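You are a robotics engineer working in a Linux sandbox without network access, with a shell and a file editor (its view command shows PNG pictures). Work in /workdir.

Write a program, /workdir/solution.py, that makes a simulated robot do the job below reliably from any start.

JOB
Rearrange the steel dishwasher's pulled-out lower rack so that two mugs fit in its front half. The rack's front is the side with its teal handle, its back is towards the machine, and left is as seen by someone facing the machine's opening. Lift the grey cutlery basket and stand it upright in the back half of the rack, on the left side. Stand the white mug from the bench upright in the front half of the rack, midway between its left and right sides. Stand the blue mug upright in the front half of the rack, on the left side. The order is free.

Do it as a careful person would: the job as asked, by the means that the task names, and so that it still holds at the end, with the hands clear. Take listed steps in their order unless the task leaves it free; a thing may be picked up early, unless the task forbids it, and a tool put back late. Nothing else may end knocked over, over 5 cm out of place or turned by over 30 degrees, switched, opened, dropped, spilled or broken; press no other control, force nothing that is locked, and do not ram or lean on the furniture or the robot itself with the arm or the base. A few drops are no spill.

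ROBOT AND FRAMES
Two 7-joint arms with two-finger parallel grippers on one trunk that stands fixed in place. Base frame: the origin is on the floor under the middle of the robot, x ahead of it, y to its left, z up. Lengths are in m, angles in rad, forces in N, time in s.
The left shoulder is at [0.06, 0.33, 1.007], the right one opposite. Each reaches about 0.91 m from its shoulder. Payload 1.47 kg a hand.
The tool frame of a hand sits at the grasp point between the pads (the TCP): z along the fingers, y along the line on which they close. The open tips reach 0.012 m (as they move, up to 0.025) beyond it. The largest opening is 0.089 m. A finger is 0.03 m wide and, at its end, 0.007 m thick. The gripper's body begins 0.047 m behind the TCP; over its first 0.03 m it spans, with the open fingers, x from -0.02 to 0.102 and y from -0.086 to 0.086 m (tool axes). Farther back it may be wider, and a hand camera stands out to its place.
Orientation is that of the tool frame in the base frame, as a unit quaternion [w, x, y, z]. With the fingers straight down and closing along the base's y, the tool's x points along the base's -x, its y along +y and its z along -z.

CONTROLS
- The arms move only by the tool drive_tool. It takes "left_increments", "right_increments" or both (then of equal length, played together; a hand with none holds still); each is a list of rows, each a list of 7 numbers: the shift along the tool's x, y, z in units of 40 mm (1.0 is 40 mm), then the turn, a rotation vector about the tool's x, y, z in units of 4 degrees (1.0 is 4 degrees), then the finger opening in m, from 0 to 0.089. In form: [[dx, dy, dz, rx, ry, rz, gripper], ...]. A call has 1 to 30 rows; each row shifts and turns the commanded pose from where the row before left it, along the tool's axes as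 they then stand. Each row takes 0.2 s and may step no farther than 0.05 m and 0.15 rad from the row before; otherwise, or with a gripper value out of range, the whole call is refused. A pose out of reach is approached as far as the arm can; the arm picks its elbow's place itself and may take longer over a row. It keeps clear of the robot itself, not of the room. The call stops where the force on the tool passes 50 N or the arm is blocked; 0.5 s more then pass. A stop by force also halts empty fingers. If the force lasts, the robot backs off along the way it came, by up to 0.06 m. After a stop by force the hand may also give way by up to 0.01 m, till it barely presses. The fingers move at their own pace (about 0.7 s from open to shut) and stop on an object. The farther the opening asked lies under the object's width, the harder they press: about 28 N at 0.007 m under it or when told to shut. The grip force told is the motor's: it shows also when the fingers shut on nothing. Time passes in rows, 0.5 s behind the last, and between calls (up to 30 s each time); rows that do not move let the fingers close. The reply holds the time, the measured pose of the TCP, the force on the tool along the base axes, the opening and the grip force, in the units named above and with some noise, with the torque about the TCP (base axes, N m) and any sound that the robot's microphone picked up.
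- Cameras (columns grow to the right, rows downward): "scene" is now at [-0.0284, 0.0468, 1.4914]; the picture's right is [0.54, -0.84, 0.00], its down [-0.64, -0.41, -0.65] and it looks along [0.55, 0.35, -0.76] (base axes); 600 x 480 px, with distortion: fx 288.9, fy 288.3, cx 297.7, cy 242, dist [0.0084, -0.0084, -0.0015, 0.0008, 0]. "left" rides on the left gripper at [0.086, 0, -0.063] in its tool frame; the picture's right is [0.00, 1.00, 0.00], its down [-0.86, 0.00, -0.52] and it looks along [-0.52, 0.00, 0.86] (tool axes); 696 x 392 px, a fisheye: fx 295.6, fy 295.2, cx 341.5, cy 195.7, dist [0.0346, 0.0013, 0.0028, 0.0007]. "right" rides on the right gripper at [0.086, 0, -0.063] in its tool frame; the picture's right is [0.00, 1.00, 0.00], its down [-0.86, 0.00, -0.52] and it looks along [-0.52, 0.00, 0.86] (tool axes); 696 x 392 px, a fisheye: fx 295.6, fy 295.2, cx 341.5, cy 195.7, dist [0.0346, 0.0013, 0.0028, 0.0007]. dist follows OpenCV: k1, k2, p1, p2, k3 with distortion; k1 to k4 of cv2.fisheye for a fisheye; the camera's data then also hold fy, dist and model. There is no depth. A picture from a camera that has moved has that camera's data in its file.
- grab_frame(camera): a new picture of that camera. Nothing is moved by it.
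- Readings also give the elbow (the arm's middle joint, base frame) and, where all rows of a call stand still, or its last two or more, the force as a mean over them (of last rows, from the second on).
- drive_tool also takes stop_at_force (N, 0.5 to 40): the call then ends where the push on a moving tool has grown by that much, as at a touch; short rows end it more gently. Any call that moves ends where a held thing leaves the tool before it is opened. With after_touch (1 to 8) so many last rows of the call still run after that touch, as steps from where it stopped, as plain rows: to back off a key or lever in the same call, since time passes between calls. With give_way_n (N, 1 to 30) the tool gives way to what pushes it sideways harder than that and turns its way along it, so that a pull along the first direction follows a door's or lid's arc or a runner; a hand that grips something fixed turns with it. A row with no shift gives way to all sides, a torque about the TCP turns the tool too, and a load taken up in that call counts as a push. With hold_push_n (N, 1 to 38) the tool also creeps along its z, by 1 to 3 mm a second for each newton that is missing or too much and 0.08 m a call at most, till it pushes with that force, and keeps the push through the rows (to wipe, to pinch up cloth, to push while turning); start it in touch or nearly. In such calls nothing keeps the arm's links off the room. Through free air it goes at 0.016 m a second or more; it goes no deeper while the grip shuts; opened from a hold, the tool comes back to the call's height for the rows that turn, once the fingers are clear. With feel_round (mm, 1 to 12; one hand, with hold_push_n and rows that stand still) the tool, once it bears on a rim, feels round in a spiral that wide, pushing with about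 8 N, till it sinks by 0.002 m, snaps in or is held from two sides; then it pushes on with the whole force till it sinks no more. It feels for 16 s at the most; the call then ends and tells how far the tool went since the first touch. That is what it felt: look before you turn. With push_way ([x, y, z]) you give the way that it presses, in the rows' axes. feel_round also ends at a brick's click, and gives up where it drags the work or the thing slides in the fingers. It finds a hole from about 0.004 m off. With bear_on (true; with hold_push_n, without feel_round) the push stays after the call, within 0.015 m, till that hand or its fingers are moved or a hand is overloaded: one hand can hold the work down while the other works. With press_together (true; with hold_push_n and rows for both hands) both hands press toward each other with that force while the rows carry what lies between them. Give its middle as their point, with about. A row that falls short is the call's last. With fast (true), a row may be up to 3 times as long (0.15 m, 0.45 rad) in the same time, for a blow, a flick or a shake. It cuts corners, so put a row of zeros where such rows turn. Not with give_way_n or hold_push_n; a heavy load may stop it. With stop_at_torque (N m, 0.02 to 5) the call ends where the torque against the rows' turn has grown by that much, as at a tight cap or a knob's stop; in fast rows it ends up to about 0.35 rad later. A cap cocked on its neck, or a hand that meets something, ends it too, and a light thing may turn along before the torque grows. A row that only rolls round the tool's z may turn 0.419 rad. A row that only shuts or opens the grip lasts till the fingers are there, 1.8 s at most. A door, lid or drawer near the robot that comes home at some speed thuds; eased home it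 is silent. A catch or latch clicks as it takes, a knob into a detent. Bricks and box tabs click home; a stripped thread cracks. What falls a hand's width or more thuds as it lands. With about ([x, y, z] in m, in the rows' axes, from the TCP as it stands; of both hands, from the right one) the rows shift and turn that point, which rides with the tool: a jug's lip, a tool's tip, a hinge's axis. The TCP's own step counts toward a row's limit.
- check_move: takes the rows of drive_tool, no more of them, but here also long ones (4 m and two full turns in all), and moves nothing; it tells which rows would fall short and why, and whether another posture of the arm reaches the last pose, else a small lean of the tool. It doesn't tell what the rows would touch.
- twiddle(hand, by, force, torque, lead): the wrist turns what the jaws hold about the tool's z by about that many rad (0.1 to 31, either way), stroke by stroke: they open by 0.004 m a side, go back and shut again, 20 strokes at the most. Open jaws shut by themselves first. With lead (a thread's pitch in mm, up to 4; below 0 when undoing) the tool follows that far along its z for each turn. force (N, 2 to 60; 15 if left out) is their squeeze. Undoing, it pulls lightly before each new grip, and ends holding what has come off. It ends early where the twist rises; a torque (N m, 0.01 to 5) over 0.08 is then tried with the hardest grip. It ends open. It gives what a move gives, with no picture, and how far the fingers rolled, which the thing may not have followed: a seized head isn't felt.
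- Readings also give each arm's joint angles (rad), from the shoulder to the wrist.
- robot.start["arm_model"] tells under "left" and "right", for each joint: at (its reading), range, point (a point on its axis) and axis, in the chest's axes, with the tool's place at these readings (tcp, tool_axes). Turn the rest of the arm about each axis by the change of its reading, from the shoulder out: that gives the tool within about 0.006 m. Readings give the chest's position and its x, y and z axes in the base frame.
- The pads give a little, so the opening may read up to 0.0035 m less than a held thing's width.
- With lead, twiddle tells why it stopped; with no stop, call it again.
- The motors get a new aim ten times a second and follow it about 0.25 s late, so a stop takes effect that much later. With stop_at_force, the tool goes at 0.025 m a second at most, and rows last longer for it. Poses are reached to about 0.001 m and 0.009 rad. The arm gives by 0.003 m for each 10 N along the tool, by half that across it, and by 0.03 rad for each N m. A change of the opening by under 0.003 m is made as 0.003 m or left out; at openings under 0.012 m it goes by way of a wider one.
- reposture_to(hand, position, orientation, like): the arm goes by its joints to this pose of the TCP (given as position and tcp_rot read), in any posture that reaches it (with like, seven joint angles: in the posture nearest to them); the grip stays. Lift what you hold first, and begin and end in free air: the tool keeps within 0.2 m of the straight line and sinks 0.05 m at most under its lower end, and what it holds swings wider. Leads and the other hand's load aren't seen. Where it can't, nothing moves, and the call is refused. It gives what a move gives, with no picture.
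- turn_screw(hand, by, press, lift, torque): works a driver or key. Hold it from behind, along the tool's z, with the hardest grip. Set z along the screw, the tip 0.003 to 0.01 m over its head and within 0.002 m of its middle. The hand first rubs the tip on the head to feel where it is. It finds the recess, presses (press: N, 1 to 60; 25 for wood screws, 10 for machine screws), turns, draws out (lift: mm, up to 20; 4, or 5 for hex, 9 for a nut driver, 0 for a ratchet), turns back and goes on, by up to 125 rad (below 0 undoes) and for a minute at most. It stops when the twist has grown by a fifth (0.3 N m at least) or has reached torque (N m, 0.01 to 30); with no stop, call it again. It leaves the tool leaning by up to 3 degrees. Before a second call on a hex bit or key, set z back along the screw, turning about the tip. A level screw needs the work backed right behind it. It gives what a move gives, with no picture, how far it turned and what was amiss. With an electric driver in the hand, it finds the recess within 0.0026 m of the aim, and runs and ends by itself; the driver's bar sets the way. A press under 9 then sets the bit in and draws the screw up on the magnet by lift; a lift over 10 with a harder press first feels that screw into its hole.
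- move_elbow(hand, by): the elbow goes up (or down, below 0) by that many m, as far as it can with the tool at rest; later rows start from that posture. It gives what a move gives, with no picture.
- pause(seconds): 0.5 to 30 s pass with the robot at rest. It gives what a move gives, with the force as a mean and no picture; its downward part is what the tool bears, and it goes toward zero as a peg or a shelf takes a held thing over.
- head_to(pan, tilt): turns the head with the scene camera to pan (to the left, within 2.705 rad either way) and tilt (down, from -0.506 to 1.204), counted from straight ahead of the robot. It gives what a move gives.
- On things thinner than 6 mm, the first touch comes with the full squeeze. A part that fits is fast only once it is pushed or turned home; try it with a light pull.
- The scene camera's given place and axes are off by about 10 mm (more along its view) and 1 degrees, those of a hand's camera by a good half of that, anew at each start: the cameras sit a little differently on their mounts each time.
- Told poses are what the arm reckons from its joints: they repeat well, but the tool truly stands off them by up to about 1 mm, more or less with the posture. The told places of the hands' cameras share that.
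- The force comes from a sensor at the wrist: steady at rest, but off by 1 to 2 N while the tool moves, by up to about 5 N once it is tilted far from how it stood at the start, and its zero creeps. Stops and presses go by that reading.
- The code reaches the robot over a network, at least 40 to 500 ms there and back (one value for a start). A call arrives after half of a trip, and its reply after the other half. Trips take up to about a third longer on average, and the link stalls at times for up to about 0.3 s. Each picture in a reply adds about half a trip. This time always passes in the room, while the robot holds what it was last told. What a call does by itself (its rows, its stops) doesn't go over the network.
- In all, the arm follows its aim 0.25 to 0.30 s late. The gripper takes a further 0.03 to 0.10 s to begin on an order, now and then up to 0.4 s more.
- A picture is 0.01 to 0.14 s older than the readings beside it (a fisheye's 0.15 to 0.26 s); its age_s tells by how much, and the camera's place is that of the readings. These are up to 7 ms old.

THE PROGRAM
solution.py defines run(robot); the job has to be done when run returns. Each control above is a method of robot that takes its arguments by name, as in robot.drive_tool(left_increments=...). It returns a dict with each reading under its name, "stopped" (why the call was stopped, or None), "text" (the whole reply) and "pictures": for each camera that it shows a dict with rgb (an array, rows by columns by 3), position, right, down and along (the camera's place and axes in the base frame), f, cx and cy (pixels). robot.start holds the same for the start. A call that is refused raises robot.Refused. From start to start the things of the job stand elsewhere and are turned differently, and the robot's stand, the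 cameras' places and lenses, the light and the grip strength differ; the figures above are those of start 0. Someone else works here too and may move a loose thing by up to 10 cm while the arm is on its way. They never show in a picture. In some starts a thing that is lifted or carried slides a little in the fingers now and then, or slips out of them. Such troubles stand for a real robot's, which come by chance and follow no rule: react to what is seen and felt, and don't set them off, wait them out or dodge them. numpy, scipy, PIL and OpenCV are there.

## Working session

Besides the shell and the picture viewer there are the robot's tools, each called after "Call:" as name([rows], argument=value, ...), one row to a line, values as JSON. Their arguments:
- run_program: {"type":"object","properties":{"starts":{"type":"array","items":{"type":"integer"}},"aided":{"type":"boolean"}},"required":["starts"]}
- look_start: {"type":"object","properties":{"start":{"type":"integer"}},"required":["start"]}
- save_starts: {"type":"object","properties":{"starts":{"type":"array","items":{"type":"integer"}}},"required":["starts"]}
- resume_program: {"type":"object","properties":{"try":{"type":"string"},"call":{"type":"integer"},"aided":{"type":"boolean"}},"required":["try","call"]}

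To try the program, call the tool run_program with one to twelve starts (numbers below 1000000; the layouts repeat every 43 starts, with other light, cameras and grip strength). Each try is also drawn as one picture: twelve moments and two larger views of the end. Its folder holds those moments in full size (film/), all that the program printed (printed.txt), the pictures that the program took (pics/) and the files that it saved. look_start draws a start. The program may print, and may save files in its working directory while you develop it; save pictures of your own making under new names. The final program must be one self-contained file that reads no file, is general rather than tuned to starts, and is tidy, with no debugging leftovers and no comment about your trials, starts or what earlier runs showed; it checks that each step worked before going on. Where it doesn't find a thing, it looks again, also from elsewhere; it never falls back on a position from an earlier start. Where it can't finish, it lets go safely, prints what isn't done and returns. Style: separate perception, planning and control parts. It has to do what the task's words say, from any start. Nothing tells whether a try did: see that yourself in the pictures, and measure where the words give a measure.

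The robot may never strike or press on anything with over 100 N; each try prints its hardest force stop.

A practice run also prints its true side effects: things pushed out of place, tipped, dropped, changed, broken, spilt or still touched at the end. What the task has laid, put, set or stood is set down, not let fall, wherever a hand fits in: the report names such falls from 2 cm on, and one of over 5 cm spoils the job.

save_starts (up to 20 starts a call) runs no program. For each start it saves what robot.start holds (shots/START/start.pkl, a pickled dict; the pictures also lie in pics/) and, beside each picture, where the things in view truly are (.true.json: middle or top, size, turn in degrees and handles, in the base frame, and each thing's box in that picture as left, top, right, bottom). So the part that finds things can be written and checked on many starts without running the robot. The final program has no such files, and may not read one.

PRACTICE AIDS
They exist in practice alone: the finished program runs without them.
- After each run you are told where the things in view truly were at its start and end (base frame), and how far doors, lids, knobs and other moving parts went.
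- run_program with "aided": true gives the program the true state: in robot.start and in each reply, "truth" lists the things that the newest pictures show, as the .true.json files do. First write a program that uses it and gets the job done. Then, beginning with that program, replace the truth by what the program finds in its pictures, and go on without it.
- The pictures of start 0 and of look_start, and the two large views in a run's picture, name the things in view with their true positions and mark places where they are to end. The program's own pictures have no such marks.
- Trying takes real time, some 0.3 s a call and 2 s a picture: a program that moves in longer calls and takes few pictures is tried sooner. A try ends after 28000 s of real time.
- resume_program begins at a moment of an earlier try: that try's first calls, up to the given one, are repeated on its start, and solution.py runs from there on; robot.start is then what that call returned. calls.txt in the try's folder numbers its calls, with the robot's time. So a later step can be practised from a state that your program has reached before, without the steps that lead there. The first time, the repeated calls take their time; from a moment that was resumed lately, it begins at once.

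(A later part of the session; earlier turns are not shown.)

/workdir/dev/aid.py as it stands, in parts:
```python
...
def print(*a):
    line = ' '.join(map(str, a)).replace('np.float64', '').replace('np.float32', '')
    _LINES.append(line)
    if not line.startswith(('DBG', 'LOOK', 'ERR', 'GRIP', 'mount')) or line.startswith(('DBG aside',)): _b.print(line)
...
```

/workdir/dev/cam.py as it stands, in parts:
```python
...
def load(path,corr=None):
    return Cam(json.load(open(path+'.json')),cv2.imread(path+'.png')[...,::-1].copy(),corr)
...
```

View /workdir/runs/038_start101/film.png

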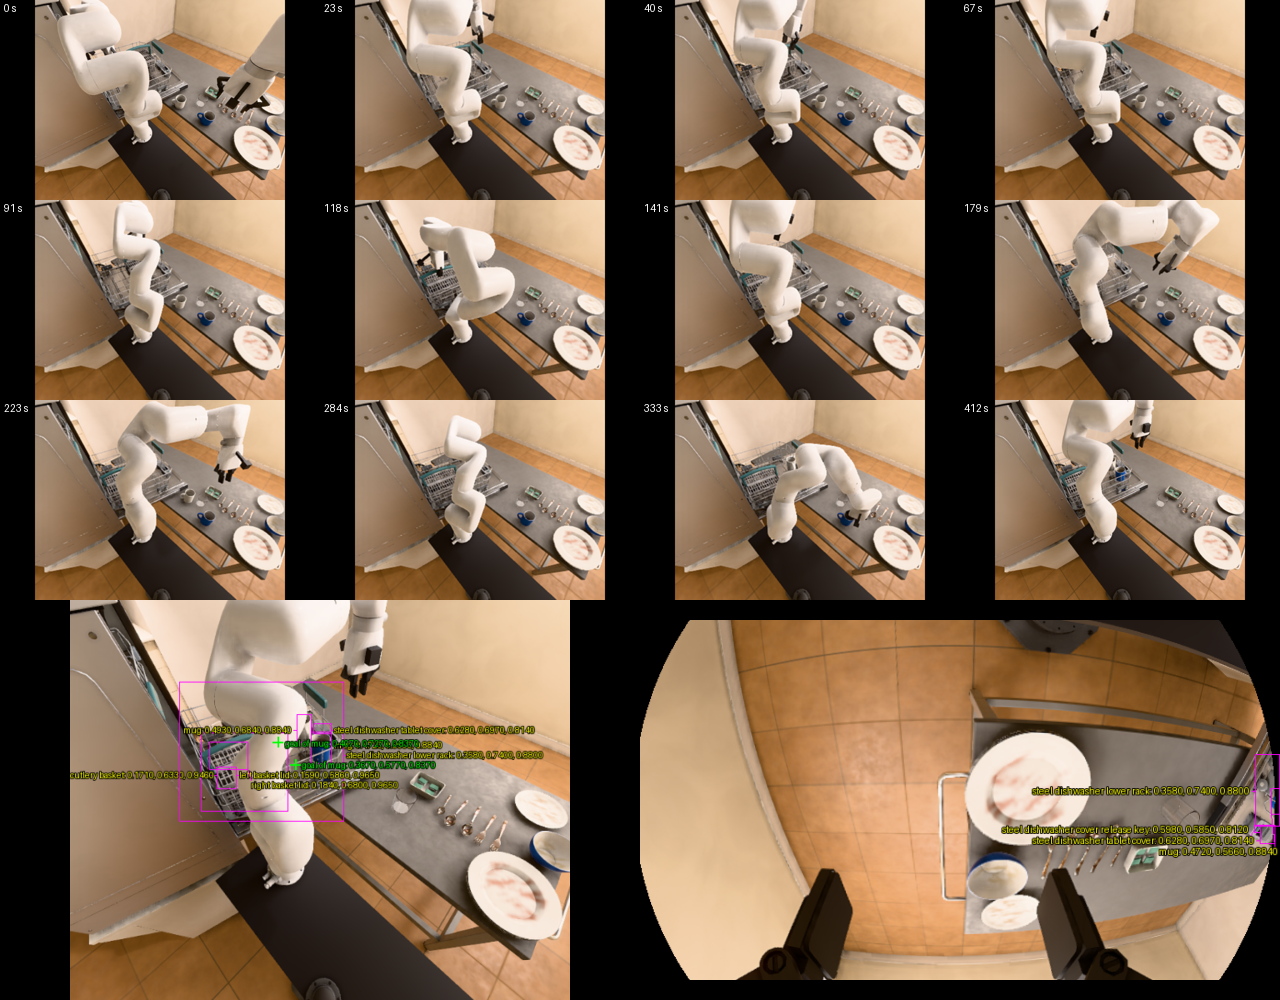

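Call:
run_program(starts=[33,34,35,36,37,38,39,40,41,42], aided=false)

```text
start 33: the program ran to its end; ended at 362 s after 273 calls; force stops 0; side effects: none; picture: runs/039_start33/film.png
truly, at the start (base frame, m): cutlery basket middle [0.414, 0.754, 0.946], turned 75.0 degrees; lower rack back left spot top [0.173, 0.628, 0.837], turned 75.0 degrees; mug middle [0.444, 0.286, 0.757], turned -22.0 degrees; lower rack front middle spot top [0.406, 0.727, 0.837], turned 75.0 degrees; mug middle [0.459, 0.033, 0.757], turned -99.0 degrees; lower rack front left spot top [0.367, 0.577, 0.837], turned 75.0 degrees; left basket lid middle [0.401, 0.707, 0.965], turned to -0.0 degrees (shut 0.0, open 86.0); steel dishwasher lower rack middle [0.357, 0.74, 0.88], slid to 0.525 (shut 0.0, open 0.525); right basket lid middle [0.426, 0.801, 0.965], turned to -0.0 degrees (shut 0.0, open 86.0); steel dishwasher door middle [0.384, 0.733, 0.764], turned to 90.0 degrees (shut 0.0, open 90.0); steel dishwasher salt cap middle [-0.067, 0.677, 0.778], turned 90.0 degrees; steel dishwasher filter middle [-0.033, 0.844, 0.736], turned 90.0 degrees
truly, at the end (base frame, m): cutlery basket middle [0.173, 0.632, 0.946], turned 75.0 degrees; mug middle [0.502, 0.72, 0.884], turned 86.0 degrees; lower rack front middle spot top [0.406, 0.727, 0.837], turned 75.0 degrees; mug middle [0.454, 0.536, 0.884], turned -112.0 degrees; lower rack front left spot top [0.366, 0.577, 0.837], turned 75.0 degrees; steel dishwasher cover release key middle [0.597, 0.585, 0.812], slid to -0.0 (shut 0.0, open 0.002); left basket lid middle [0.16, 0.585, 0.965], turned to -0.0 degrees (shut 0.0, open 86.0); steel dishwasher lower rack middle [0.357, 0.74, 0.88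], slid to 0.5247 (shut 0.0, open 0.525); steel dishwasher tablet cover middle [0.627, 0.697, 0.814], slid to 0.066 (shut 0.0, open 0.066); right basket lid middle [0.185, 0.679, 0.965], turned to -0.0 degrees (shut 0.0, open 86.0)
truly, parts that move: left basket lid turns from 0 (shut) to 86 (open) degrees: -0 at the start, -0 to -0 on the way, -0 at the end; steel dishwasher lower rack slides from 0 (shut) to 525 (open) mm: 525 at the start, 524.7 to 525 on the way, 524.7 at the end; right basket lid turns from 0 (shut) to 86 (open) degrees: -0 at the start, -0 to -0 on the way, -0 at the end; steel dishwasher door turns from 0 (shut) to 90 (open) degrees: 90 at the start, 90 to 90 on the way, 90 at the end; steel dishwasher cover release key slides from 0 (shut) to 2 (open) mm: -0 at the start, -0 to -0 on the way, -0 at the end; steel dishwasher tablet cover slides from 0 (shut) to 66 (open) mm: 66 at the start, 66 to 66 on the way, 66 at the end

start 34: the program ran to its end; ended at 335 s after 272 calls; force stops 0; side effects: none; picture: runs/039_start34/film.png
truly, at the start (base frame, m): cutlery basket middle [0.414, 0.754, 0.946], turned 75.0 degrees; lower rack back left spot top [0.173, 0.628, 0.837], turned 75.0 degrees; mug middle [0.421, 0.239, 0.757], turned 44.0 degrees; lower rack front middle spot top [0.406, 0.727, 0.837], turned 75.0 degrees; mug middle [0.488, 0.086, 0.757], turned 2.0 degrees; lower rack front left spot top [0.367, 0.577, 0.837], turned 75.0 degrees; left basket lid middle [0.401, 0.707, 0.965], turned to -0.0 degrees (shut 0.0, open 86.0); steel dishwasher lower rack middle [0.357, 0.74, 0.88], slid to 0.525 (shut 0.0, open 0.525); right basket lid middle [0.426, 0.801, 0.965], turned to -0.0 degrees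 (shut 0.0, open 86.0); steel dishwasher cover release key middle [0.597, 0.585, 0.812], slid to -0.0 (shut 0.0, open 0.002); steel dishwasher door middle [0.384, 0.733, 0.764], turned to 90.0 degrees (shut 0.0, open 90.0); steel dishwasher tablet cover middle [0.627, 0.697, 0.814], slid to 0.066 (shut 0.0, open 0.066)
truly, at the end (base frame, m): cutlery basket middle [0.171, 0.633, 0.946], turned 75.0 degrees; mug middle [0.51, 0.718, 0.884], turned 56.0 degrees; lower rack front middle spot top [0.406, 0.727, 0.837], turned 75.0 degrees; mug middle [0.453, 0.537, 0.884], turned -116.0 degrees; lower rack front left spot top [0.367, 0.577, 0.837], turned 75.0 degrees; steel dishwasher cover release key middle [0.597, 0.585, 0.812], slid to -0.0 (shut 0.0, open 0.002); left basket lid middle [0.159, 0.586, 0.965], turned to -0.0 degrees (shut 0.0, open 86.0); steel dishwasher lower rack middle [0.357, 0.74, 0.88], slid to 0.525 (shut 0.0, open 0.525); steel dishwasher tablet cover middle [0.627, 0.697, 0.814], slid to 0.066 (shut 0.0, open 0.066); right basket lid middle [0.184, 0.68, 0.965], turned to -0.0 degrees (shut 0.0, open 86.0)
truly, parts that move: left basket lid turns from 0 (shut) to 86 (open) degrees: -0 at the start, -0 to -0 on the way, -0 at the end; steel dishwasher lower rack slides from 0 (shut) to 525 (open) mm: 525 at the start, 525 to 525 on the way, 525 at the end; right basket lid turns from 0 (shut) to 86 (open) degrees: -0 at the start, -0 to -0 on the way, -0 at the end; steel dishwasher cover release key slides from 0 (shut) to 2 (open) mm: -0 at the start, -0 to -0 on the way, -0 at the end; steel dishwasher door turns from 0 (shut) to 90 (open) degrees: 90 at the start, 90 to 90 on the way, 90 at the end; steel dishwasher tablet cover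 slides from 0 (shut) to 66 (open) mm: 66 at the start, 66 to 66 on the way, 66 at the end; steel dishwasher upper rack slides from 0 (shut) to 440 (open) mm: 0 at the start, 0 to 0 on the way, 0 at the end; front cup shelf turns from 0 (shut) to 95 (open) degrees: -0 at the start, -0 to -0 on the way, -0 at the end

start 35: the program ran to its end; ended at 331 s after 263 calls; force stops 0; side effects: none; picture: runs/039_start35/film.png
truly, at the start (base frame, m): cutlery basket middle [0.414, 0.754, 0.946], turned 75.0 degrees; lower rack back left spot top [0.173, 0.628, 0.837], turned 75.0 degrees; mug middle [0.433, 0.315, 0.757], turned 64.0 degrees; mug middle [0.456, 0.112, 0.757], turned 153.0 degrees; lower rack front left spot top [0.367, 0.577, 0.837], turned 75.0 degrees; left basket lid middle [0.401, 0.707, 0.965], turned to -0.0 degrees (shut 0.0, open 86.0); steel dishwasher lower rack middle [0.357, 0.74, 0.88], slid to 0.525 (shut 0.0, open 0.525); right basket lid middle [0.426, 0.801, 0.965], turned to -0.0 degrees (shut 0.0, open 86.0); steel dishwasher door middle [0.384, 0.733, 0.764], turned to 90.0 degrees (shut 0.0, open 90.0); steel dishwasher salt cap middle [-0.067, 0.677, 0.778], turned 90.0 degrees; steel dishwasher filter middle [-0.033, 0.844, 0.736], turned 90.0 degrees
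truly, at the end (base frame, m): cutlery basket middle [0.171, 0.631, 0.946], turned 75.0 degrees; mug middle [0.507, 0.719, 0.884], turned 68.0 degrees; lower rack front middle spot top [0.406, 0.727, 0.837], turned 75.0 degrees; mug middle [0.456, 0.534, 0.884], turned -103.0 degrees; lower rack front left spot top [0.367, 0.577, 0.837], turned 75.0 degrees; steel dishwasher cover release key middle [0.597, 0.585, 0.812], slid to -0.0 (shut 0.0, open 0.002); left basket lid middle [0.159, 0.584, 0.965], turned to -0.0 degrees (shut 0.0, open 86.0); steel dishwasher lower rack middle [0.357, 0.74, 0.88], slid to 0.525 (shut 0.0, open 0.525); steel dishwasher tablet cover middle [0.627, 0.697, 0.814], slid to 0.066 (shut 0.0, open 0.066); right basket lid middle [0.184, 0.678, 0.965], turned to -0.0 degrees (shut 0.0, open 86.0)
truly, parts that move: left basket lid turns from 0 (shut) to 86 (open) degrees: -0 at the start, -0 to -0 on the way, -0 at the end; steel dishwasher lower rack slides from 0 (shut) to 525 (open) mm: 525 at the start, 525 to 525 on the way, 525 at the end; right basket lid turns from 0 (shut) to 86 (open) degrees: -0 at the start, -0 to -0 on the way, -0 at the end; steel dishwasher door turns from 0 (shut) to 90 (open) degrees: 90 at the start, 90 to 90 on the way, 90 at the end; steel dishwasher cover release key slides from 0 (shut) to 2 (open) mm: -0 at the start, -0 to -0 on the way, -0 at the end; steel dishwasher tablet cover slides from 0 (shut) to 66 (open) mm: 66 at the start, 66 to 66 on the way, 66 at the end

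start 36: the program ran to its end; ended at 405 s after 299 calls; force stops 0; side effects: none; picture: runs/039_start36/film.png
truly, at the start (base frame, m): cutlery basket middle [0.414, 0.754, 0.946], turned 75.0 degrees; lower rack back left spot top [0.174, 0.628, 0.837], turned 75.0 degrees; mug middle [0.424, 0.356, 0.757], turned 94.0 degrees; lower rack front middle spot top [0.407, 0.727, 0.837], turned 75.0 degrees; mug middle [0.482, 0.142, 0.757], turned 145.0 degrees; lower rack front left spot top [0.367, 0.577, 0.837], turned 75.0 degrees; left basket lid middle [0.401, 0.707, 0.965], turned to -0.0 degrees (shut 0.0, open 86.0); right basket lid middle [0.426, 0.801, 0.965], turned to -0.0 degrees (shut 0.0, open 86.0); steel dishwasher lower rack middle [0.358, 0.74, 0.88], slid to 0.525 (shut 0.0, open 0.525); steel dishwasher upper rack middle [-0.155, 0.826, 1.185], slid to 0.0 (shut 0.0, open 0.44)
truly, at the end (base frame, m): cutlery basket middle [0.172, 0.631, 0.946], turned 75.0 degrees; mug middle [0.499, 0.719, 0.884], turned 94.0 degrees; lower rack front middle spot top [0.407, 0.727, 0.837], turned 75.0 degrees; mug middle [0.456, 0.533, 0.884], turned -104.0 degrees; lower rack front left spot top [0.367, 0.577, 0.837], turned 75.0 degrees; steel dishwasher cover release key middle [0.598, 0.585, 0.812], slid to -0.0 (shut 0.0, open 0.002); left basket lid middle [0.159, 0.584, 0.965], turned to -0.0 degrees (shut 0.0, open 86.0); steel dishwasher lower rack middle [0.358, 0.74, 0.88], slid to 0.5249 (shut 0.0, open 0.525); steel dishwasher tablet cover middle [0.628, 0.697, 0.814], slid to 0.066 (shut 0.0, open 0.066); right basket lid middle [0.184, 0.678, 0.965], turned to -0.0 degrees (shut 0.0, open 86.0); used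 tumbler middle [0.565, 0.275, 0.756], turned 90.0 degrees
truly, parts that move: left basket lid turns from 0 (shut) to 86 (open) degrees: -0 at the start, -0 to -0 on the way, -0 at the end; right basket lid turns from 0 (shut) to 86 (open) degrees: -0 at the start, -0 to -0 on the way, -0 at the end; steel dishwasher lower rack slides from 0 (shut) to 525 (open) mm: 525 at the start, 524.9 to 525 on the way, 524.9 at the end; steel dishwasher upper rack slides from 0 (shut) to 440 (open) mm: 0 at the start, 0 to 0 on the way, 0 at the end; steel dishwasher cover release key slides from 0 (shut) to 2 (open) mm: -0 at the start, -0 to -0 on the way, -0 at the end; steel dishwasher tablet cover slides from 0 (shut) to 66 (open) mm: 66 at the start, 66 to 66 on the way, 66 at the end; steel dishwasher door turns from 0 (shut) to 90 (open) degrees: 90 at the start, 90 to 90 on the way, 90 at the end
blue: it is no longer where it was seen

start 37: the program ran to its end; ended at 427 s after 304 calls; force stops 0; side effects: none; picture: runs/039_start37/film.png
truly, at the start (base frame, m): cutlery basket middle [0.414, 0.754, 0.946], turned 75.0 degrees; lower rack back left spot top [0.173, 0.628, 0.837], turned 75.0 degrees; mug middle [0.431, 0.253, 0.757], turned -163.0 degrees; mug middle [0.472, 0.016, 0.757], turned -26.0 degrees; lower rack front left spot top [0.367, 0.577, 0.837], turned 75.0 degrees; left basket lid middle [0.401, 0.707, 0.965], turned to -0.0 degrees (shut 0.0, open 86.0); right basket lid middle [0.426, 0.801, 0.965], turned to -0.0 degrees (shut 0.0, open 86.0); steel dishwasher lower rack middle [0.357, 0.74, 0.88], slid to 0.525 (shut 0.0, open 0.525); steel dishwasher cover release key middle [0.597, 0.585, 0.812],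 slid to -0.0 (shut 0.0, open 0.002); steel dishwasher tablet cover middle [0.627, 0.697, 0.814], slid to 0.066 (shut 0.0, open 0.066); used tumbler middle [0.565, 0.178, 0.756], turned 90.0 degrees
truly, at the end (base frame, m): cutlery basket middle [0.171, 0.633, 0.946], turned 75.0 degrees; mug middle [0.51, 0.716, 0.884], turned 55.0 degrees; lower rack front middle spot top [0.406, 0.727, 0.837], turned 75.0 degrees; mug middle [0.455, 0.533, 0.884], turned -106.0 degrees; lower rack front left spot top [0.367, 0.577, 0.837], turned 75.0 degrees; steel dishwasher cover release key middle [0.597, 0.585, 0.812], slid to -0.0 (shut 0.0, open 0.002); steel dishwasher lower rack middle [0.357, 0.74, 0.88], slid to 0.525 (shut 0.0, open 0.525); left basket lid middle [0.158, 0.586, 0.965], turned to -0.0 degrees (shut 0.0, open 86.0); steel dishwasher tablet cover middle [0.627, 0.697, 0.814], slid to 0.066 (shut 0.0, open 0.066); right basket lid middle [0.184, 0.68, 0.965], turned to -0.0 degrees (shut 0.0, open 86.0)
truly, parts that move: left basket lid turns from 0 (shut) to 86 (open) degrees: -0 at the start, -0 to -0 on the way, -0 at the end; right basket lid turns from 0 (shut) to 86 (open) degrees: -0 at the start, -0 to -0 on the way, -0 at the end; steel dishwasher lower rack slides from 0 (shut) to 525 (open) mm: 525 at the start, 525 to 525 on the way, 525 at the end; steel dishwasher cover release key slides from 0 (shut) to 2 (open) mm: -0 at the start, -0 to -0 on the way, -0 at the end; steel dishwasher tablet cover slides from 0 (shut) to 66 (open) mm: 66 at the start, 66 to 66 on the way, 66 at the end; steel dishwasher door turns from 0 (shut) to 90 (open) degrees: 90 at the start, 90 to 90 on the way, 90 at the end; steel dishwasher upper rack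 slides from 0 (shut) to 440 (open) mm: 0 at the start, 0 to 0 on the way, 0 at the end; front cup shelf turns from 0 (shut) to 95 (open) degrees: -0 at the start, -0 to -0 on the way, -0 at the end
blue: it is no longer where it was seen

start 38: the program ran to its end; ended at 366 s after 273 calls; force stops 0; side effects: none; picture: runs/039_start38/film.png
truly, at the start (base frame, m): cutlery basket middle [0.414, 0.754, 0.946], turned 75.0 degrees; lower rack back left spot top [0.173, 0.628, 0.837], turned 75.0 degrees; mug middle [0.44, 0.192, 0.757], turned 72.0 degrees; lower rack front middle spot top [0.406, 0.727, 0.837], turned 75.0 degrees; mug middle [0.495, 0.03, 0.757], turned -111.0 degrees; lower rack front left spot top [0.367, 0.577, 0.837], turned 75.0 degrees; left basket lid middle [0.401, 0.707, 0.965], turned to -0.0 degrees (shut 0.0, open 86.0); right basket lid middle [0.426, 0.801, 0.965], turned to -0.0 degrees (shut 0.0, open 86.0); steel dishwasher lower rack middle [0.357, 0.74, 0.88], slid to 0.525 (shut 0.0, open 0.525); steel dishwasher upper rack middle [-0.155, 0.826, 1.185], slid to 0.0 (shut 0.0, open 0.44); front cup shelf middle [-0.026, 1.011, 1.246], turned to -0.0 degrees (shut 0.0, open 95.0); steel dishwasher door middle [0.384, 0.733, 0.764], turned to 90.0 degrees (shut 0.0, open 90.0)
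truly, at the end (base frame, m): cutlery basket middle [0.171, 0.631, 0.946], turned 75.0 degrees; lower rack back left spot top [0.173, 0.628, 0.837], turned 75.0 degrees; mug middle [0.498, 0.719, 0.884], turned 97.0 degrees; lower rack front middle spot top [0.406, 0.727, 0.837], turned 75.0 degrees; mug middle [0.452, 0.538, 0.884], turned -123.0 degrees; lower rack front left spot top [0.367, 0.577, 0.837], turned 75.0 degrees; steel dishwasher cover release key middle [0.597, 0.585, 0.812], slid to -0.0 (shut 0.0, open 0.002); left basket lid middle [0.159, 0.584, 0.965], turned to -0.0 degrees (shut 0.0, open 86.0); steel dishwasher lower rack middle [0.357, 0.74, 0.88], slid to 0.525 (shut 0.0, open 0.525); steel dishwasher tablet cover middle [0.627, 0.697, 0.814], slid to 0.066 (shut 0.0, open 0.066); right basket lid middle [0.184, 0.678, 0.965], turned to -0.0 degrees (shut 0.0, open 86.0)
truly, parts that move: left basket lid turns from 0 (shut) to 86 (open) degrees: -0 at the start, -0 to -0 on the way, -0 at the end; right basket lid turns from 0 (shut) to 86 (open) degrees: -0 at the start, -0 to -0 on the way, -0 at the end; steel dishwasher lower rack slides from 0 (shut) to 525 (open) mm: 525 at the start, 525 to 525 on the way, 525 at the end; steel dishwasher upper rack slides from 0 (shut) to 440 (open) mm: 0 at the start, 0 to 0 on the way, 0 at the end; front cup shelf turns from 0 (shut) to 95 (open) degrees: -0 at the start, -0 to -0 on the way, -0 at the end; steel dishwasher door turns from 0 (shut) to 90 (open) degrees: 90 at the start, 90 to 90 on the way, 90 at the end; steel dishwasher cover release key slides from 0 (shut) to 2 (open) mm: -0 at the start, -0 to -0 on the way, -0 at the end; steel dishwasher tablet cover slides from 0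 (shut) to 66 (open) mm: 66 at the start, 66 to 66 on the way, 66 at the end

start 39: the program ran to its end; ended at 334 s after 271 calls; force stops 0; side effects: none; picture: runs/039_start39/film.png
truly, at the start (base frame, m): cutlery basket middle [0.414, 0.754, 0.946], turned 75.0 degrees; lower rack back left spot top [0.173, 0.628, 0.837], turned 75.0 degrees; mug middle [0.425, 0.239, 0.757], turned -9.0 degrees; lower rack front middle spot top [0.406, 0.727, 0.837], turned 75.0 degrees; mug middle [0.48, 0.056, 0.757], turned 90.0 degrees; lower rack front left spot top [0.367, 0.577, 0.837], turned 75.0 degrees; left basket lid middle [0.401, 0.707, 0.965], turned to -0.0 degrees (shut 0.0, open 86.0); right basket lid middle [0.426, 0.801, 0.965], turned to -0.0 degrees (shut 0.0, open 86.0); steel dishwasher lower rack middle [0.357, 0.74, 0.88], slid to 0.525 (shut 0.0, open 0.525); steel dishwasher cover release key middle [0.597, 0.585, 0.812], slid to -0.0 (shut 0.0, open 0.002)
truly, at the end (base frame, m): cutlery basket middle [0.17, 0.632, 0.946], turned 75.0 degrees; lower rack back left spot top [0.173, 0.628, 0.837], turned 75.0 degrees; mug middle [0.511, 0.716, 0.884], turned 54.0 degrees; lower rack front middle spot top [0.406, 0.727, 0.837], turned 75.0 degrees; mug middle [0.449, 0.536, 0.884], turned -124.0 degrees; lower rack front left spot top [0.367, 0.577, 0.837], turned 75.0 degrees; steel dishwasher cover release key middle [0.597, 0.585, 0.812], slid to -0.0 (shut 0.0, open 0.002); steel dishwasher lower rack middle [0.357, 0.74, 0.88], slid to 0.525 (shut 0.0, open 0.525); left basket lid middle [0.158, 0.585, 0.965], turned to -0.0 degrees (shut 0.0, open 86.0); steel dishwasher tablet cover middle [0.627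, 0.697, 0.814], slid to 0.066 (shut 0.0, open 0.066); right basket lid middle [0.183, 0.679, 0.965], turned to -0.0 degrees (shut 0.0, open 86.0)
truly, parts that move: left basket lid turns from 0 (shut) to 86 (open) degrees: -0 at the start, -0 to -0 on the way, -0 at the end; right basket lid turns from 0 (shut) to 86 (open) degrees: -0 at the start, -0 to -0 on the way, -0 at the end; steel dishwasher lower rack slides from 0 (shut) to 525 (open) mm: 525 at the start, 525 to 525 on the way, 525 at the end; steel dishwasher cover release key slides from 0 (shut) to 2 (open) mm: -0 at the start, -0 to -0 on the way, -0 at the end; steel dishwasher tablet cover slides from 0 (shut) to 66 (open) mm: 66 at the start, 66 to 66 on the way, 66 at the end; steel dishwasher door turns from 0 (shut) to 90 (open) degrees: 90 at the start, 90 to 90 on the way, 90 at the end; steel dishwasher upper rack slides from 0 (shut) to 440 (open) mm: 0 at the start, 0 to 0 on the way, 0 at the end; front cup shelf turns from 0 (shut) to 95 (open) degrees: -0 at the start, -0 to -0 on the way, -0 at the end

start 40: the program ran to its end; ended at 378 s after 278 calls; force stops 0; side effects: none; picture: runs/039_start40/film.png
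truly, at the start (base frame, m): cutlery basket middle [0.414, 0.804, 0.946], turned 75.0 degrees; lower rack back left spot top [0.174, 0.678, 0.837], turned 75.0 degrees; mug middle [0.43, 0.355, 0.757], turned 93.0 degrees; lower rack front middle spot top [0.407, 0.777, 0.837], turned 75.0 degrees; mug middle [0.454, 0.141, 0.757], turned 72.0 degrees; lower rack front left spot top [0.367, 0.627, 0.837], turned 75.0 degrees; left basket lid middle [0.401, 0.757, 0.965], turned to -0.0 degrees (shut 0.0, open 86.0); steel dishwasher lower rack middle [0.358, 0.79, 0.88], slid to 0.525 (shut 0.0, open 0.525); right basket lid middle [0.426, 0.851, 0.965], turned to -0.0 degrees (shut 0.0, open 86.0); dinner plate middle [0.512, -0.143, 0.735], turned 130.0 degrees; dinner plate middle [0.511, -0.144, 0.729], turned 110.0 degrees; dinner plate middle [0.51, -0.145, 0.722], turned 90.0 degrees; steel dishwasher cover release key middle [0.598, 0.635, 0.812], slid to -0.0 (shut 0.0, open 0.002); spoon middle [0.713, 0.055, 0.719], turned -178.0 degrees; fork middle [0.707, 0.0, 0.721], turned 178.0 degrees; spoon middle [0.707, 0.115, 0.719], turned 177.0 degrees
truly, at the end (base frame, m): cutlery basket middle [0.172, 0.682, 0.946], turned 75.0 degrees; mug middle [0.498, 0.768, 0.884], turned 96.0 degrees; lower rack front middle spot top [0.407, 0.777, 0.837], turned 75.0 degrees; mug middle [0.456, 0.583, 0.884], turned -106.0 degrees; lower rack front left spot top [0.367, 0.627, 0.837], turned 75.0 degrees; steel dishwasher cover release key middle [0.598, 0.635, 0.812], slid to -0.0 (shut 0.0, open 0.002); used tumbler middle [0.565, 0.295, 0.756], turned 90.0 degrees; left basket lid middle [0.159, 0.635, 0.965], turned to -0.0 degrees (shut 0.0, open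 86.0)
truly, parts that move: left basket lid turns from 0 (shut) to 86 (open) degrees: -0 at the start, -0 to -0 on the way, -0 at the end; steel dishwasher lower rack slides from 0 (shut) to 525 (open) mm: 525 at the start, 525 to 525 on the way, 525 at the end; right basket lid turns from 0 (shut) to 86 (open) degrees: -0 at the start, -0 to -0 on the way, -0 at the end; steel dishwasher cover release key slides from 0 (shut) to 2 (open) mm: -0 at the start, -0 to -0 on the way, -0 at the end; steel dishwasher door turns from 0 (shut) to 90 (open) degrees: 90 at the start, 90 to 90 on the way, 90 at the end; steel dishwasher tablet cover slides from 0 (shut) to 66 (open) mm: 66 at the start, 66 to 66 on the way, 66 at the end; steel dishwasher upper rack slides from 0 (shut) to 440 (open) mm: 0 at the start, 0 to 0 on the way, 0 at the end; front cup shelf turns from 0 (shut) to 95 (open) degrees: -0 at the start, -0 to -0 on the way, -0 at the end

start 41: the program ran to its end; ended at 550 s after 344 calls; force stops 0; side effects: none; picture: runs/039_start41/film.png
truly, at the start (base frame, m): cutlery basket middle [0.414, 0.754, 0.946], turned 75.0 degrees; lower rack back left spot top [0.173, 0.628, 0.837], turned 75.0 degrees; mug middle [0.42, 0.353, 0.757], turned -111.0 degrees; lower rack front middle spot top [0.406, 0.727, 0.837], turned 75.0 degrees; mug middle [0.438, 0.163, 0.757], turned 122.0 degrees; lower rack front left spot top [0.367, 0.577, 0.837], turned 75.0 degrees; left basket lid middle [0.401, 0.707, 0.965], turned to -0.0 degrees (shut 0.0, open 86.0); right basket lid middle [0.426, 0.801, 0.965], turned to -0.0 degrees (shut 0.0, open 86.0); steel dishwasher lower rack middle [0.357, 0.74, 0.88], slid to 0.525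 (shut 0.0, open 0.525); steel dishwasher cover release key middle [0.597, 0.585, 0.812], slid to -0.0 (shut 0.0, open 0.002); steel dishwasher door middle [0.384, 0.733, 0.764], turned to 90.0 degrees (shut 0.0, open 90.0); dinner plate middle [0.512, -0.194, 0.735], turned 130.0 degrees
truly, at the end (base frame, m): cutlery basket middle [0.173, 0.633, 0.946], turned 75.0 degrees; mug middle [0.491, 0.686, 0.884], turned -116.0 degrees; lower rack front middle spot top [0.406, 0.727, 0.837], turned 75.0 degrees; mug middle [0.473, 0.566, 0.884], turned 54.0 degrees; lower rack front left spot top [0.367, 0.577, 0.837], turned 75.0 degrees; steel dishwasher cover release key middle [0.597, 0.585, 0.812], slid to -0.0 (shut 0.0, open 0.002); left basket lid middle [0.16, 0.586, 0.965], turned to -0.0 degrees (shut 0.0, open 86.0); steel dishwasher lower rack middle [0.357, 0.74, 0.88], slid to 0.5249 (shut 0.0, open 0.525); steel dishwasher tablet cover middle [0.627, 0.697, 0.814], slid to 0.066 (shut 0.0, open 0.066); right basket lid middle [0.186, 0.68, 0.965], turned to -0.0 degrees (shut 0.0, open 86.0)
truly, parts that move: left basket lid turns from 0 (shut) to 86 (open) degrees: -0 at the start, -0 to -0 on the way, -0 at the end; right basket lid turns from 0 (shut) to 86 (open) degrees: -0 at the start, -0 to -0 on the way, -0 at the end; steel dishwasher lower rack slides from 0 (shut) to 525 (open) mm: 525 at the start, 524.9 to 525 on the way, 524.9 at the end; steel dishwasher cover release key slides from 0 (shut) to 2 (open) mm: -0 at the start, -0 to -0 on the way, -0 at the end; steel dishwasher door turns from 0 (shut) to 90 (open) degrees: 90 at the start, 90 to 90 on the way, 90 at the end; steel dishwasher tablet cover slides from 0 (shut) to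 66 (open) mm: 66 at the start, 66 to 66 on the way, 66 at the end; steel dishwasher upper rack slides from 0 (shut) to 440 (open) mm: 0 at the start, 0 to 0 on the way, 0 at the end; front cup shelf turns from 0 (shut) to 95 (open) degrees: -0 at the start, -0 to -0 on the way, -0 at the end

start 42: the program ran to its end; ended at 393 s after 246 calls; force stops 0; side effects: none; picture: runs/039_start42/film.png
truly, at the start (base frame, m): cutlery basket middle [0.464, 0.754, 0.946], turned 75.0 degrees; lower rack back left spot top [0.223, 0.628, 0.837], turned 75.0 degrees; mug middle [0.465, 0.325, 0.757], turned -172.0 degrees; lower rack front middle spot top [0.456, 0.727, 0.837], turned 75.0 degrees; mug middle [0.53, 0.077, 0.757], turned 90.0 degrees; lower rack front left spot top [0.417, 0.577, 0.837], turned 75.0 degrees; left basket lid middle [0.451, 0.707, 0.965], turned to -0.0 degrees (shut 0.0, open 86.0); steel dishwasher lower rack middle [0.407, 0.74, 0.88], slid to 0.525 (shut 0.0, open 0.525); right basket lid middle [0.476, 0.801, 0.965], turned to -0.0 degrees (shut 0.0, open 86.0); steel dishwasher cover release key middle [0.647, 0.585, 0.812], slid to -0.0 (shut 0.0, open 0.002)
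truly, at the end (base frame, m): cutlery basket middle [0.221, 0.632, 0.946], turned 75.0 degrees; mug middle [0.558, 0.718, 0.884], turned 66.0 degrees; lower rack front middle spot top [0.456, 0.727, 0.837], turned 75.0 degrees; mug middle [0.506, 0.534, 0.884], turned -104.0 degrees; lower rack front left spot top [0.417, 0.577, 0.837], turned 75.0 degrees; steel dishwasher cover release key middle [0.647, 0.585, 0.812], slid to -0.0 (shut 0.0, open 0.002); left basket lid middle [0.208, 0.585, 0.965], turned to -0.0 degrees (shut 0.0, open 86.0); right basket lid middle [0.233, 0.679, 0.965], turned to -0.0 degrees (shut 0.0, open 86.0); steel dishwasher lower rack middle [0.407, 0.74, 0.88], slid to 0.525 (shut 0.0, open 0.525); steel dishwasher tablet cover middle [0.677, 0.697, 0.814], slid to 0.066 (shut 0.0, open 0.066)
truly, parts that move: left basket lid turns from 0 (shut) to 86 (open) degrees: -0 at the start, -0 to -0 on the way, -0 at the end; steel dishwasher lower rack slides from 0 (shut) to 525 (open) mm: 525 at the start, 525 to 525 on the way, 525 at the end; right basket lid turns from 0 (shut) to 86 (open) degrees: -0 at the start, -0 to -0 on the way, -0 at the end; steel dishwasher cover release key slides from 0 (shut) to 2 (open) mm: -0 at the start, -0 to -0 on the way, -0 at the end; steel dishwasher tablet cover slides from 0 (shut) to 66 (open) mm: 66 at the start, 66 to 66 on the way, 66 at the end; steel dishwasher door turns from 0 (shut) to 90 (open) degrees: 90 at the start, 90 to 90 on the way, 90 at the end
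```

```bash
cd /workdir && cat > dev/measure39.py <<'E'
import numpy as np
# start: basket, back-left spot, white(mid,turn), front-middle spot, blue(mid,turn)
D={33:((.173,.632),(.173,.628),(.502,.72,86),(.406,.727),(.454,.536,-112)),
34:((.171,.633),(.173,.628),(.51,.718,56),(.406,.727),(.453,.537,-116)),
35:((.171,.631),(.173,.628),(.507,.719,68),(.406,.727),(.456,.534,-103)),
36:((.172,.631),(.174,.628),(.499,.719,94),(.407,.727),(.456,.533,-104)),
37:((.171,.633),(.173,.628),(.51,.716,55),(.406,.727),(.455,.533,-106)),
38:((.171,.631),(.173,.628),(.498,.719,97),(.406,.727),(.452,.538,-123)),
39:((.17,.632),(.173,.628),(.511,.716,54),(.406,.727),(.449,.536,-124)),
40:((.172,.682),(.174,.678),(.498,.768,96),(.407,.777),(.456,.583,-106)),
41:((.173,.633),(.173,.628),(.491,.686,-116),(.406,.727),(.473,.566,54)),
42:((.221,.632),(.223,.628),(.558,.718,66),(.456,.727),(.506,.534,-104))}
a=np.radians(-15);R=np.array([[np.cos(a),np.sin(a)],[-np.sin(a),np.cos(a)]])
for s,(b,bs,w,ws,bl) in D.items():
    o=np.array(ws)-R.T@[.11,0]
    f=lambda p:R@(np.array(p[:2])-o)
    body=lambda m:f(np.array(m[:2])-.0195*np.array([np.cos(np.radians(m[2])),np.sin(np.radians(m[2]))]))
    print(s,'basket',f(b).round(3),'white body',body(w).round(3),'blue body',body(bl).round(3))
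E
python3 dev/measure39.py; for s in 33 34 35 36 37 38 39 40 41 42; do echo "$s: $(cat runs/039_start$s/printed.txt | tr '\n' ';')  $(ls runs/039_start$s/pics | grep -c png) pics"; done; grep -il -E "thud|left the tool|slip" runs/039_*/calls.txt runs/038_*/calls.txt; head -5 runs/039_start41/calls.txt
python3 - <<'E'
from PIL import Image, ImageDraw
import glob
ims=[]
for s in range(33,43):
    fs=sorted(glob.glob(f'/workdir/runs/039_start{s}/pics/*left*.png'))
    im=Image.open(fs[-1]).convert('RGB'); ImageDraw.Draw(im).text((10,10),str(s),fill=(255,0,0)); ims.append(im)
w,h=ims[0].size
out=Image.new('RGB',(w*2,h*5))
for i,im in enumerate(ims): out.paste(im,((i%2)*w,(i//2)*h))
out.save('/workdir/v/final39.png')
E
```

```text
33 basket [-0.09  -0.152] white body [ 0.208 -0.001] blue body [ 0.208 -0.153]
34 basket [-0.093 -0.152] white body [ 0.206 -0.   ] blue body [ 0.208 -0.152]
35 basket [-0.092 -0.154] white body [ 0.207 -0.001] blue body [ 0.208 -0.154]
36 basket [-0.092 -0.154] white body [ 0.207 -0.002] blue body [ 0.207 -0.155]
37 basket [-0.093 -0.152] white body [ 0.207 -0.002] blue body [ 0.208 -0.155]
38 basket [-0.092 -0.154] white body [ 0.208 -0.002] blue body [ 0.209 -0.152]
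39 basket [-0.093 -0.153] white body [ 0.207 -0.002] blue body [ 0.207 -0.155]
40 basket [-0.092 -0.153] white body [ 0.207 -0.003] blue body [ 0.208 -0.155]
41 basket [-0.091 -0.151] white body [0.206 0.002] blue body [ 0.209 -0.156]
42 basket [-0.092 -0.153] white body [ 0.208 -0.002] blue body [ 0.208 -0.154]
33:   46 pics
34:   46 pics
35:   46 pics
36: blue: it is no longer where it was seen;  51 pics
37: blue: it is no longer where it was seen;  51 pics
38:   46 pics
39:   46 pics
40:   47 pics
41:   58 pics
42:   46 pics
1 3.4 s drive_tool
2 5.7 s drive_tool
3 10.1 s reposture_to
4 11.6 s reposture_to
5 13.1 s reposture_to
```

View /workdir/v/final39.png

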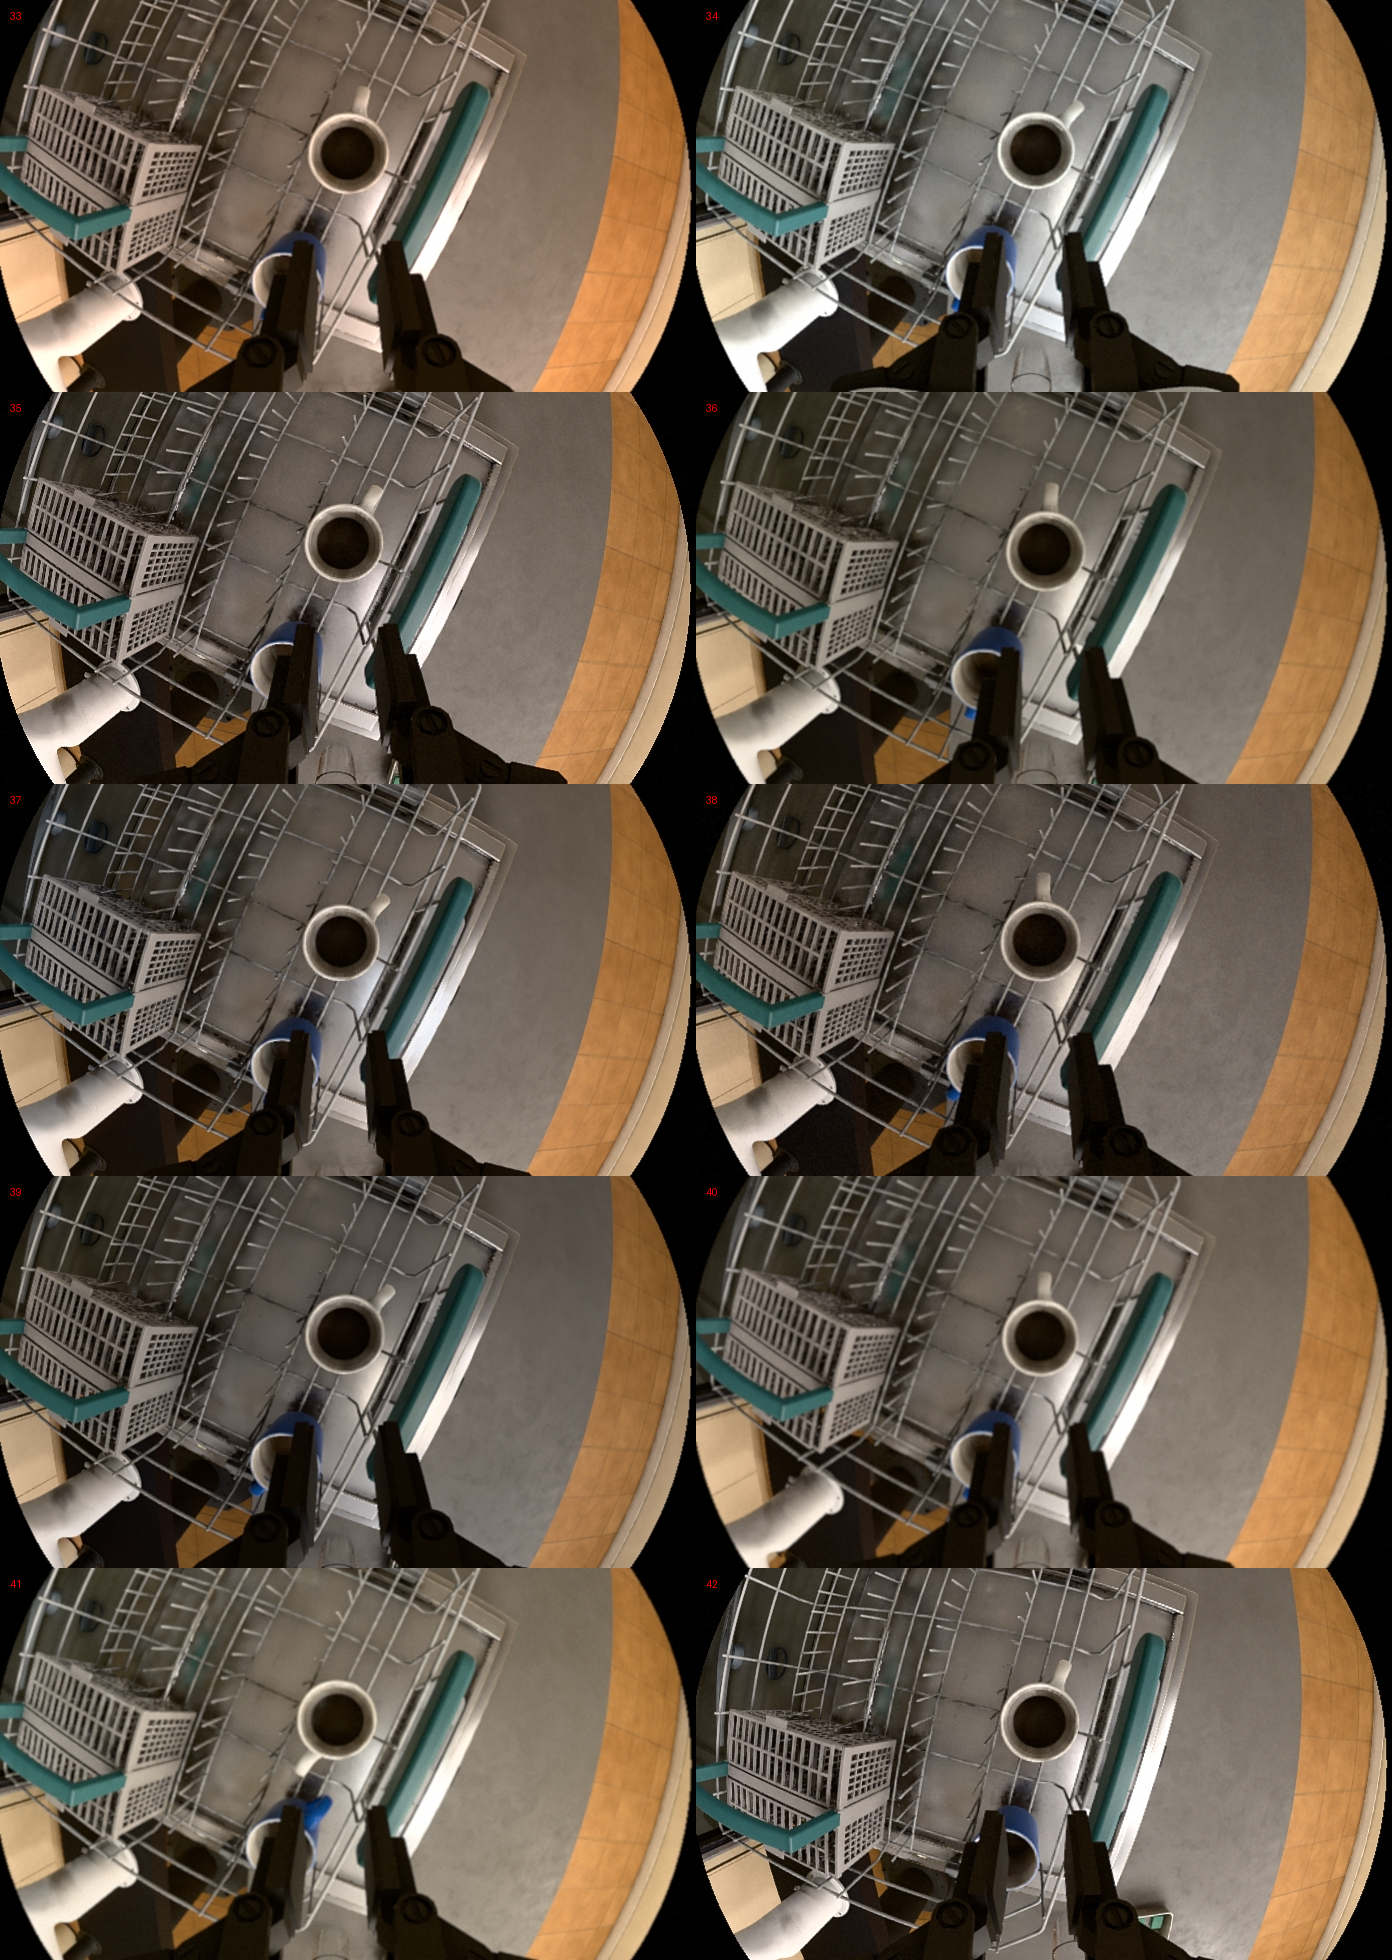

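View /workdir/runs/039_start41/film.png

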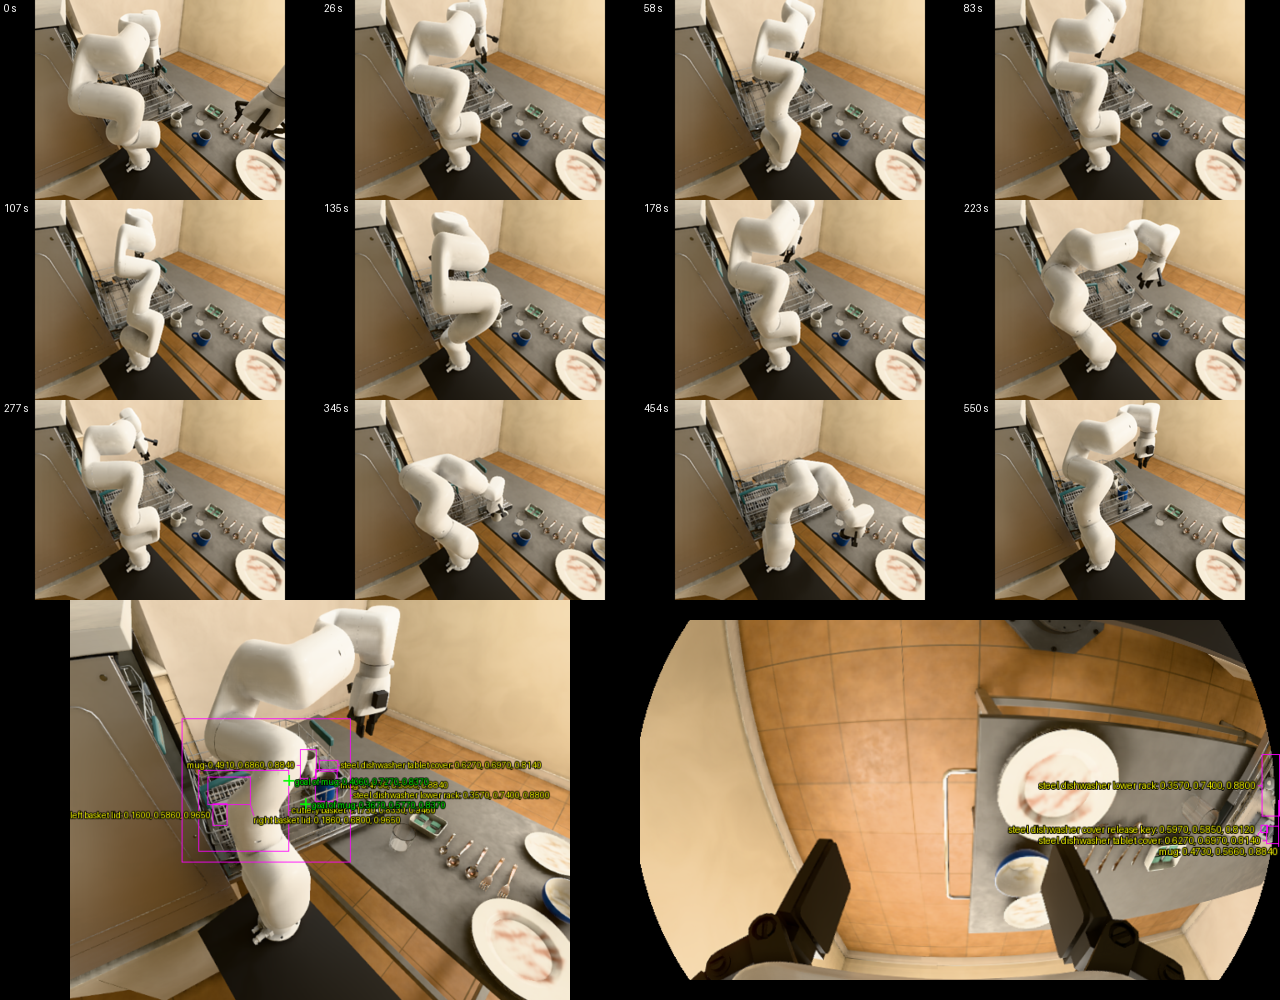

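```bash
cd /workdir && python3 - <<'E'
from PIL import Image, ImageDraw
import glob, json
def sheet(items,name,cols=4,sc=.55):
    ims=[]
    for s,i in items:
        fs=sorted(glob.glob(f'/workdir/runs/039_start{s}/pics/*left*.png'))
        im=Image.open(fs[i]).convert('RGB'); im=im.resize((int(im.width*sc),int(im.height*sc)))
        ImageDraw.Draw(im).text((5,5),f'{s}:{i} {fs[i].split("/")[-1]}',fill=(255,0,0)); ims.append(im)
    w,h=ims[0].size
    out=Image.new('RGB',(w*cols,h*((len(ims)+cols-1)//cols)))
    for i,im in enumerate(ims): out.paste(im,((i%cols)*w,(i//cols)*h))
    out.save(name)
sheet([(s,i) for s in (36,37) for i in range(28,40)],'v/retry39.png')
sheet([(40,i) for i in range(17,33)]+[(41,i) for i in range(18,34)],'v/extra39.png')
f=glob.glob('shots/*/pics/*scene*.true.json')[0]
d=json.load(open(f))
for t in (d if isinstance(d,list) else d.get('things',d)):
    if 'spot' in str(t)[:200]: print(t)
E
```

```text
{'name': 'lower rack back left spot', 'top': [0.174, 0.678, 0.837], 'size': [0.184, 0.244], 'yaw': 75.0}
{'name': 'lower rack front left spot', 'top': [0.367, 0.627, 0.837], 'size': [0.184, 0.244], 'yaw': 75.0}
```

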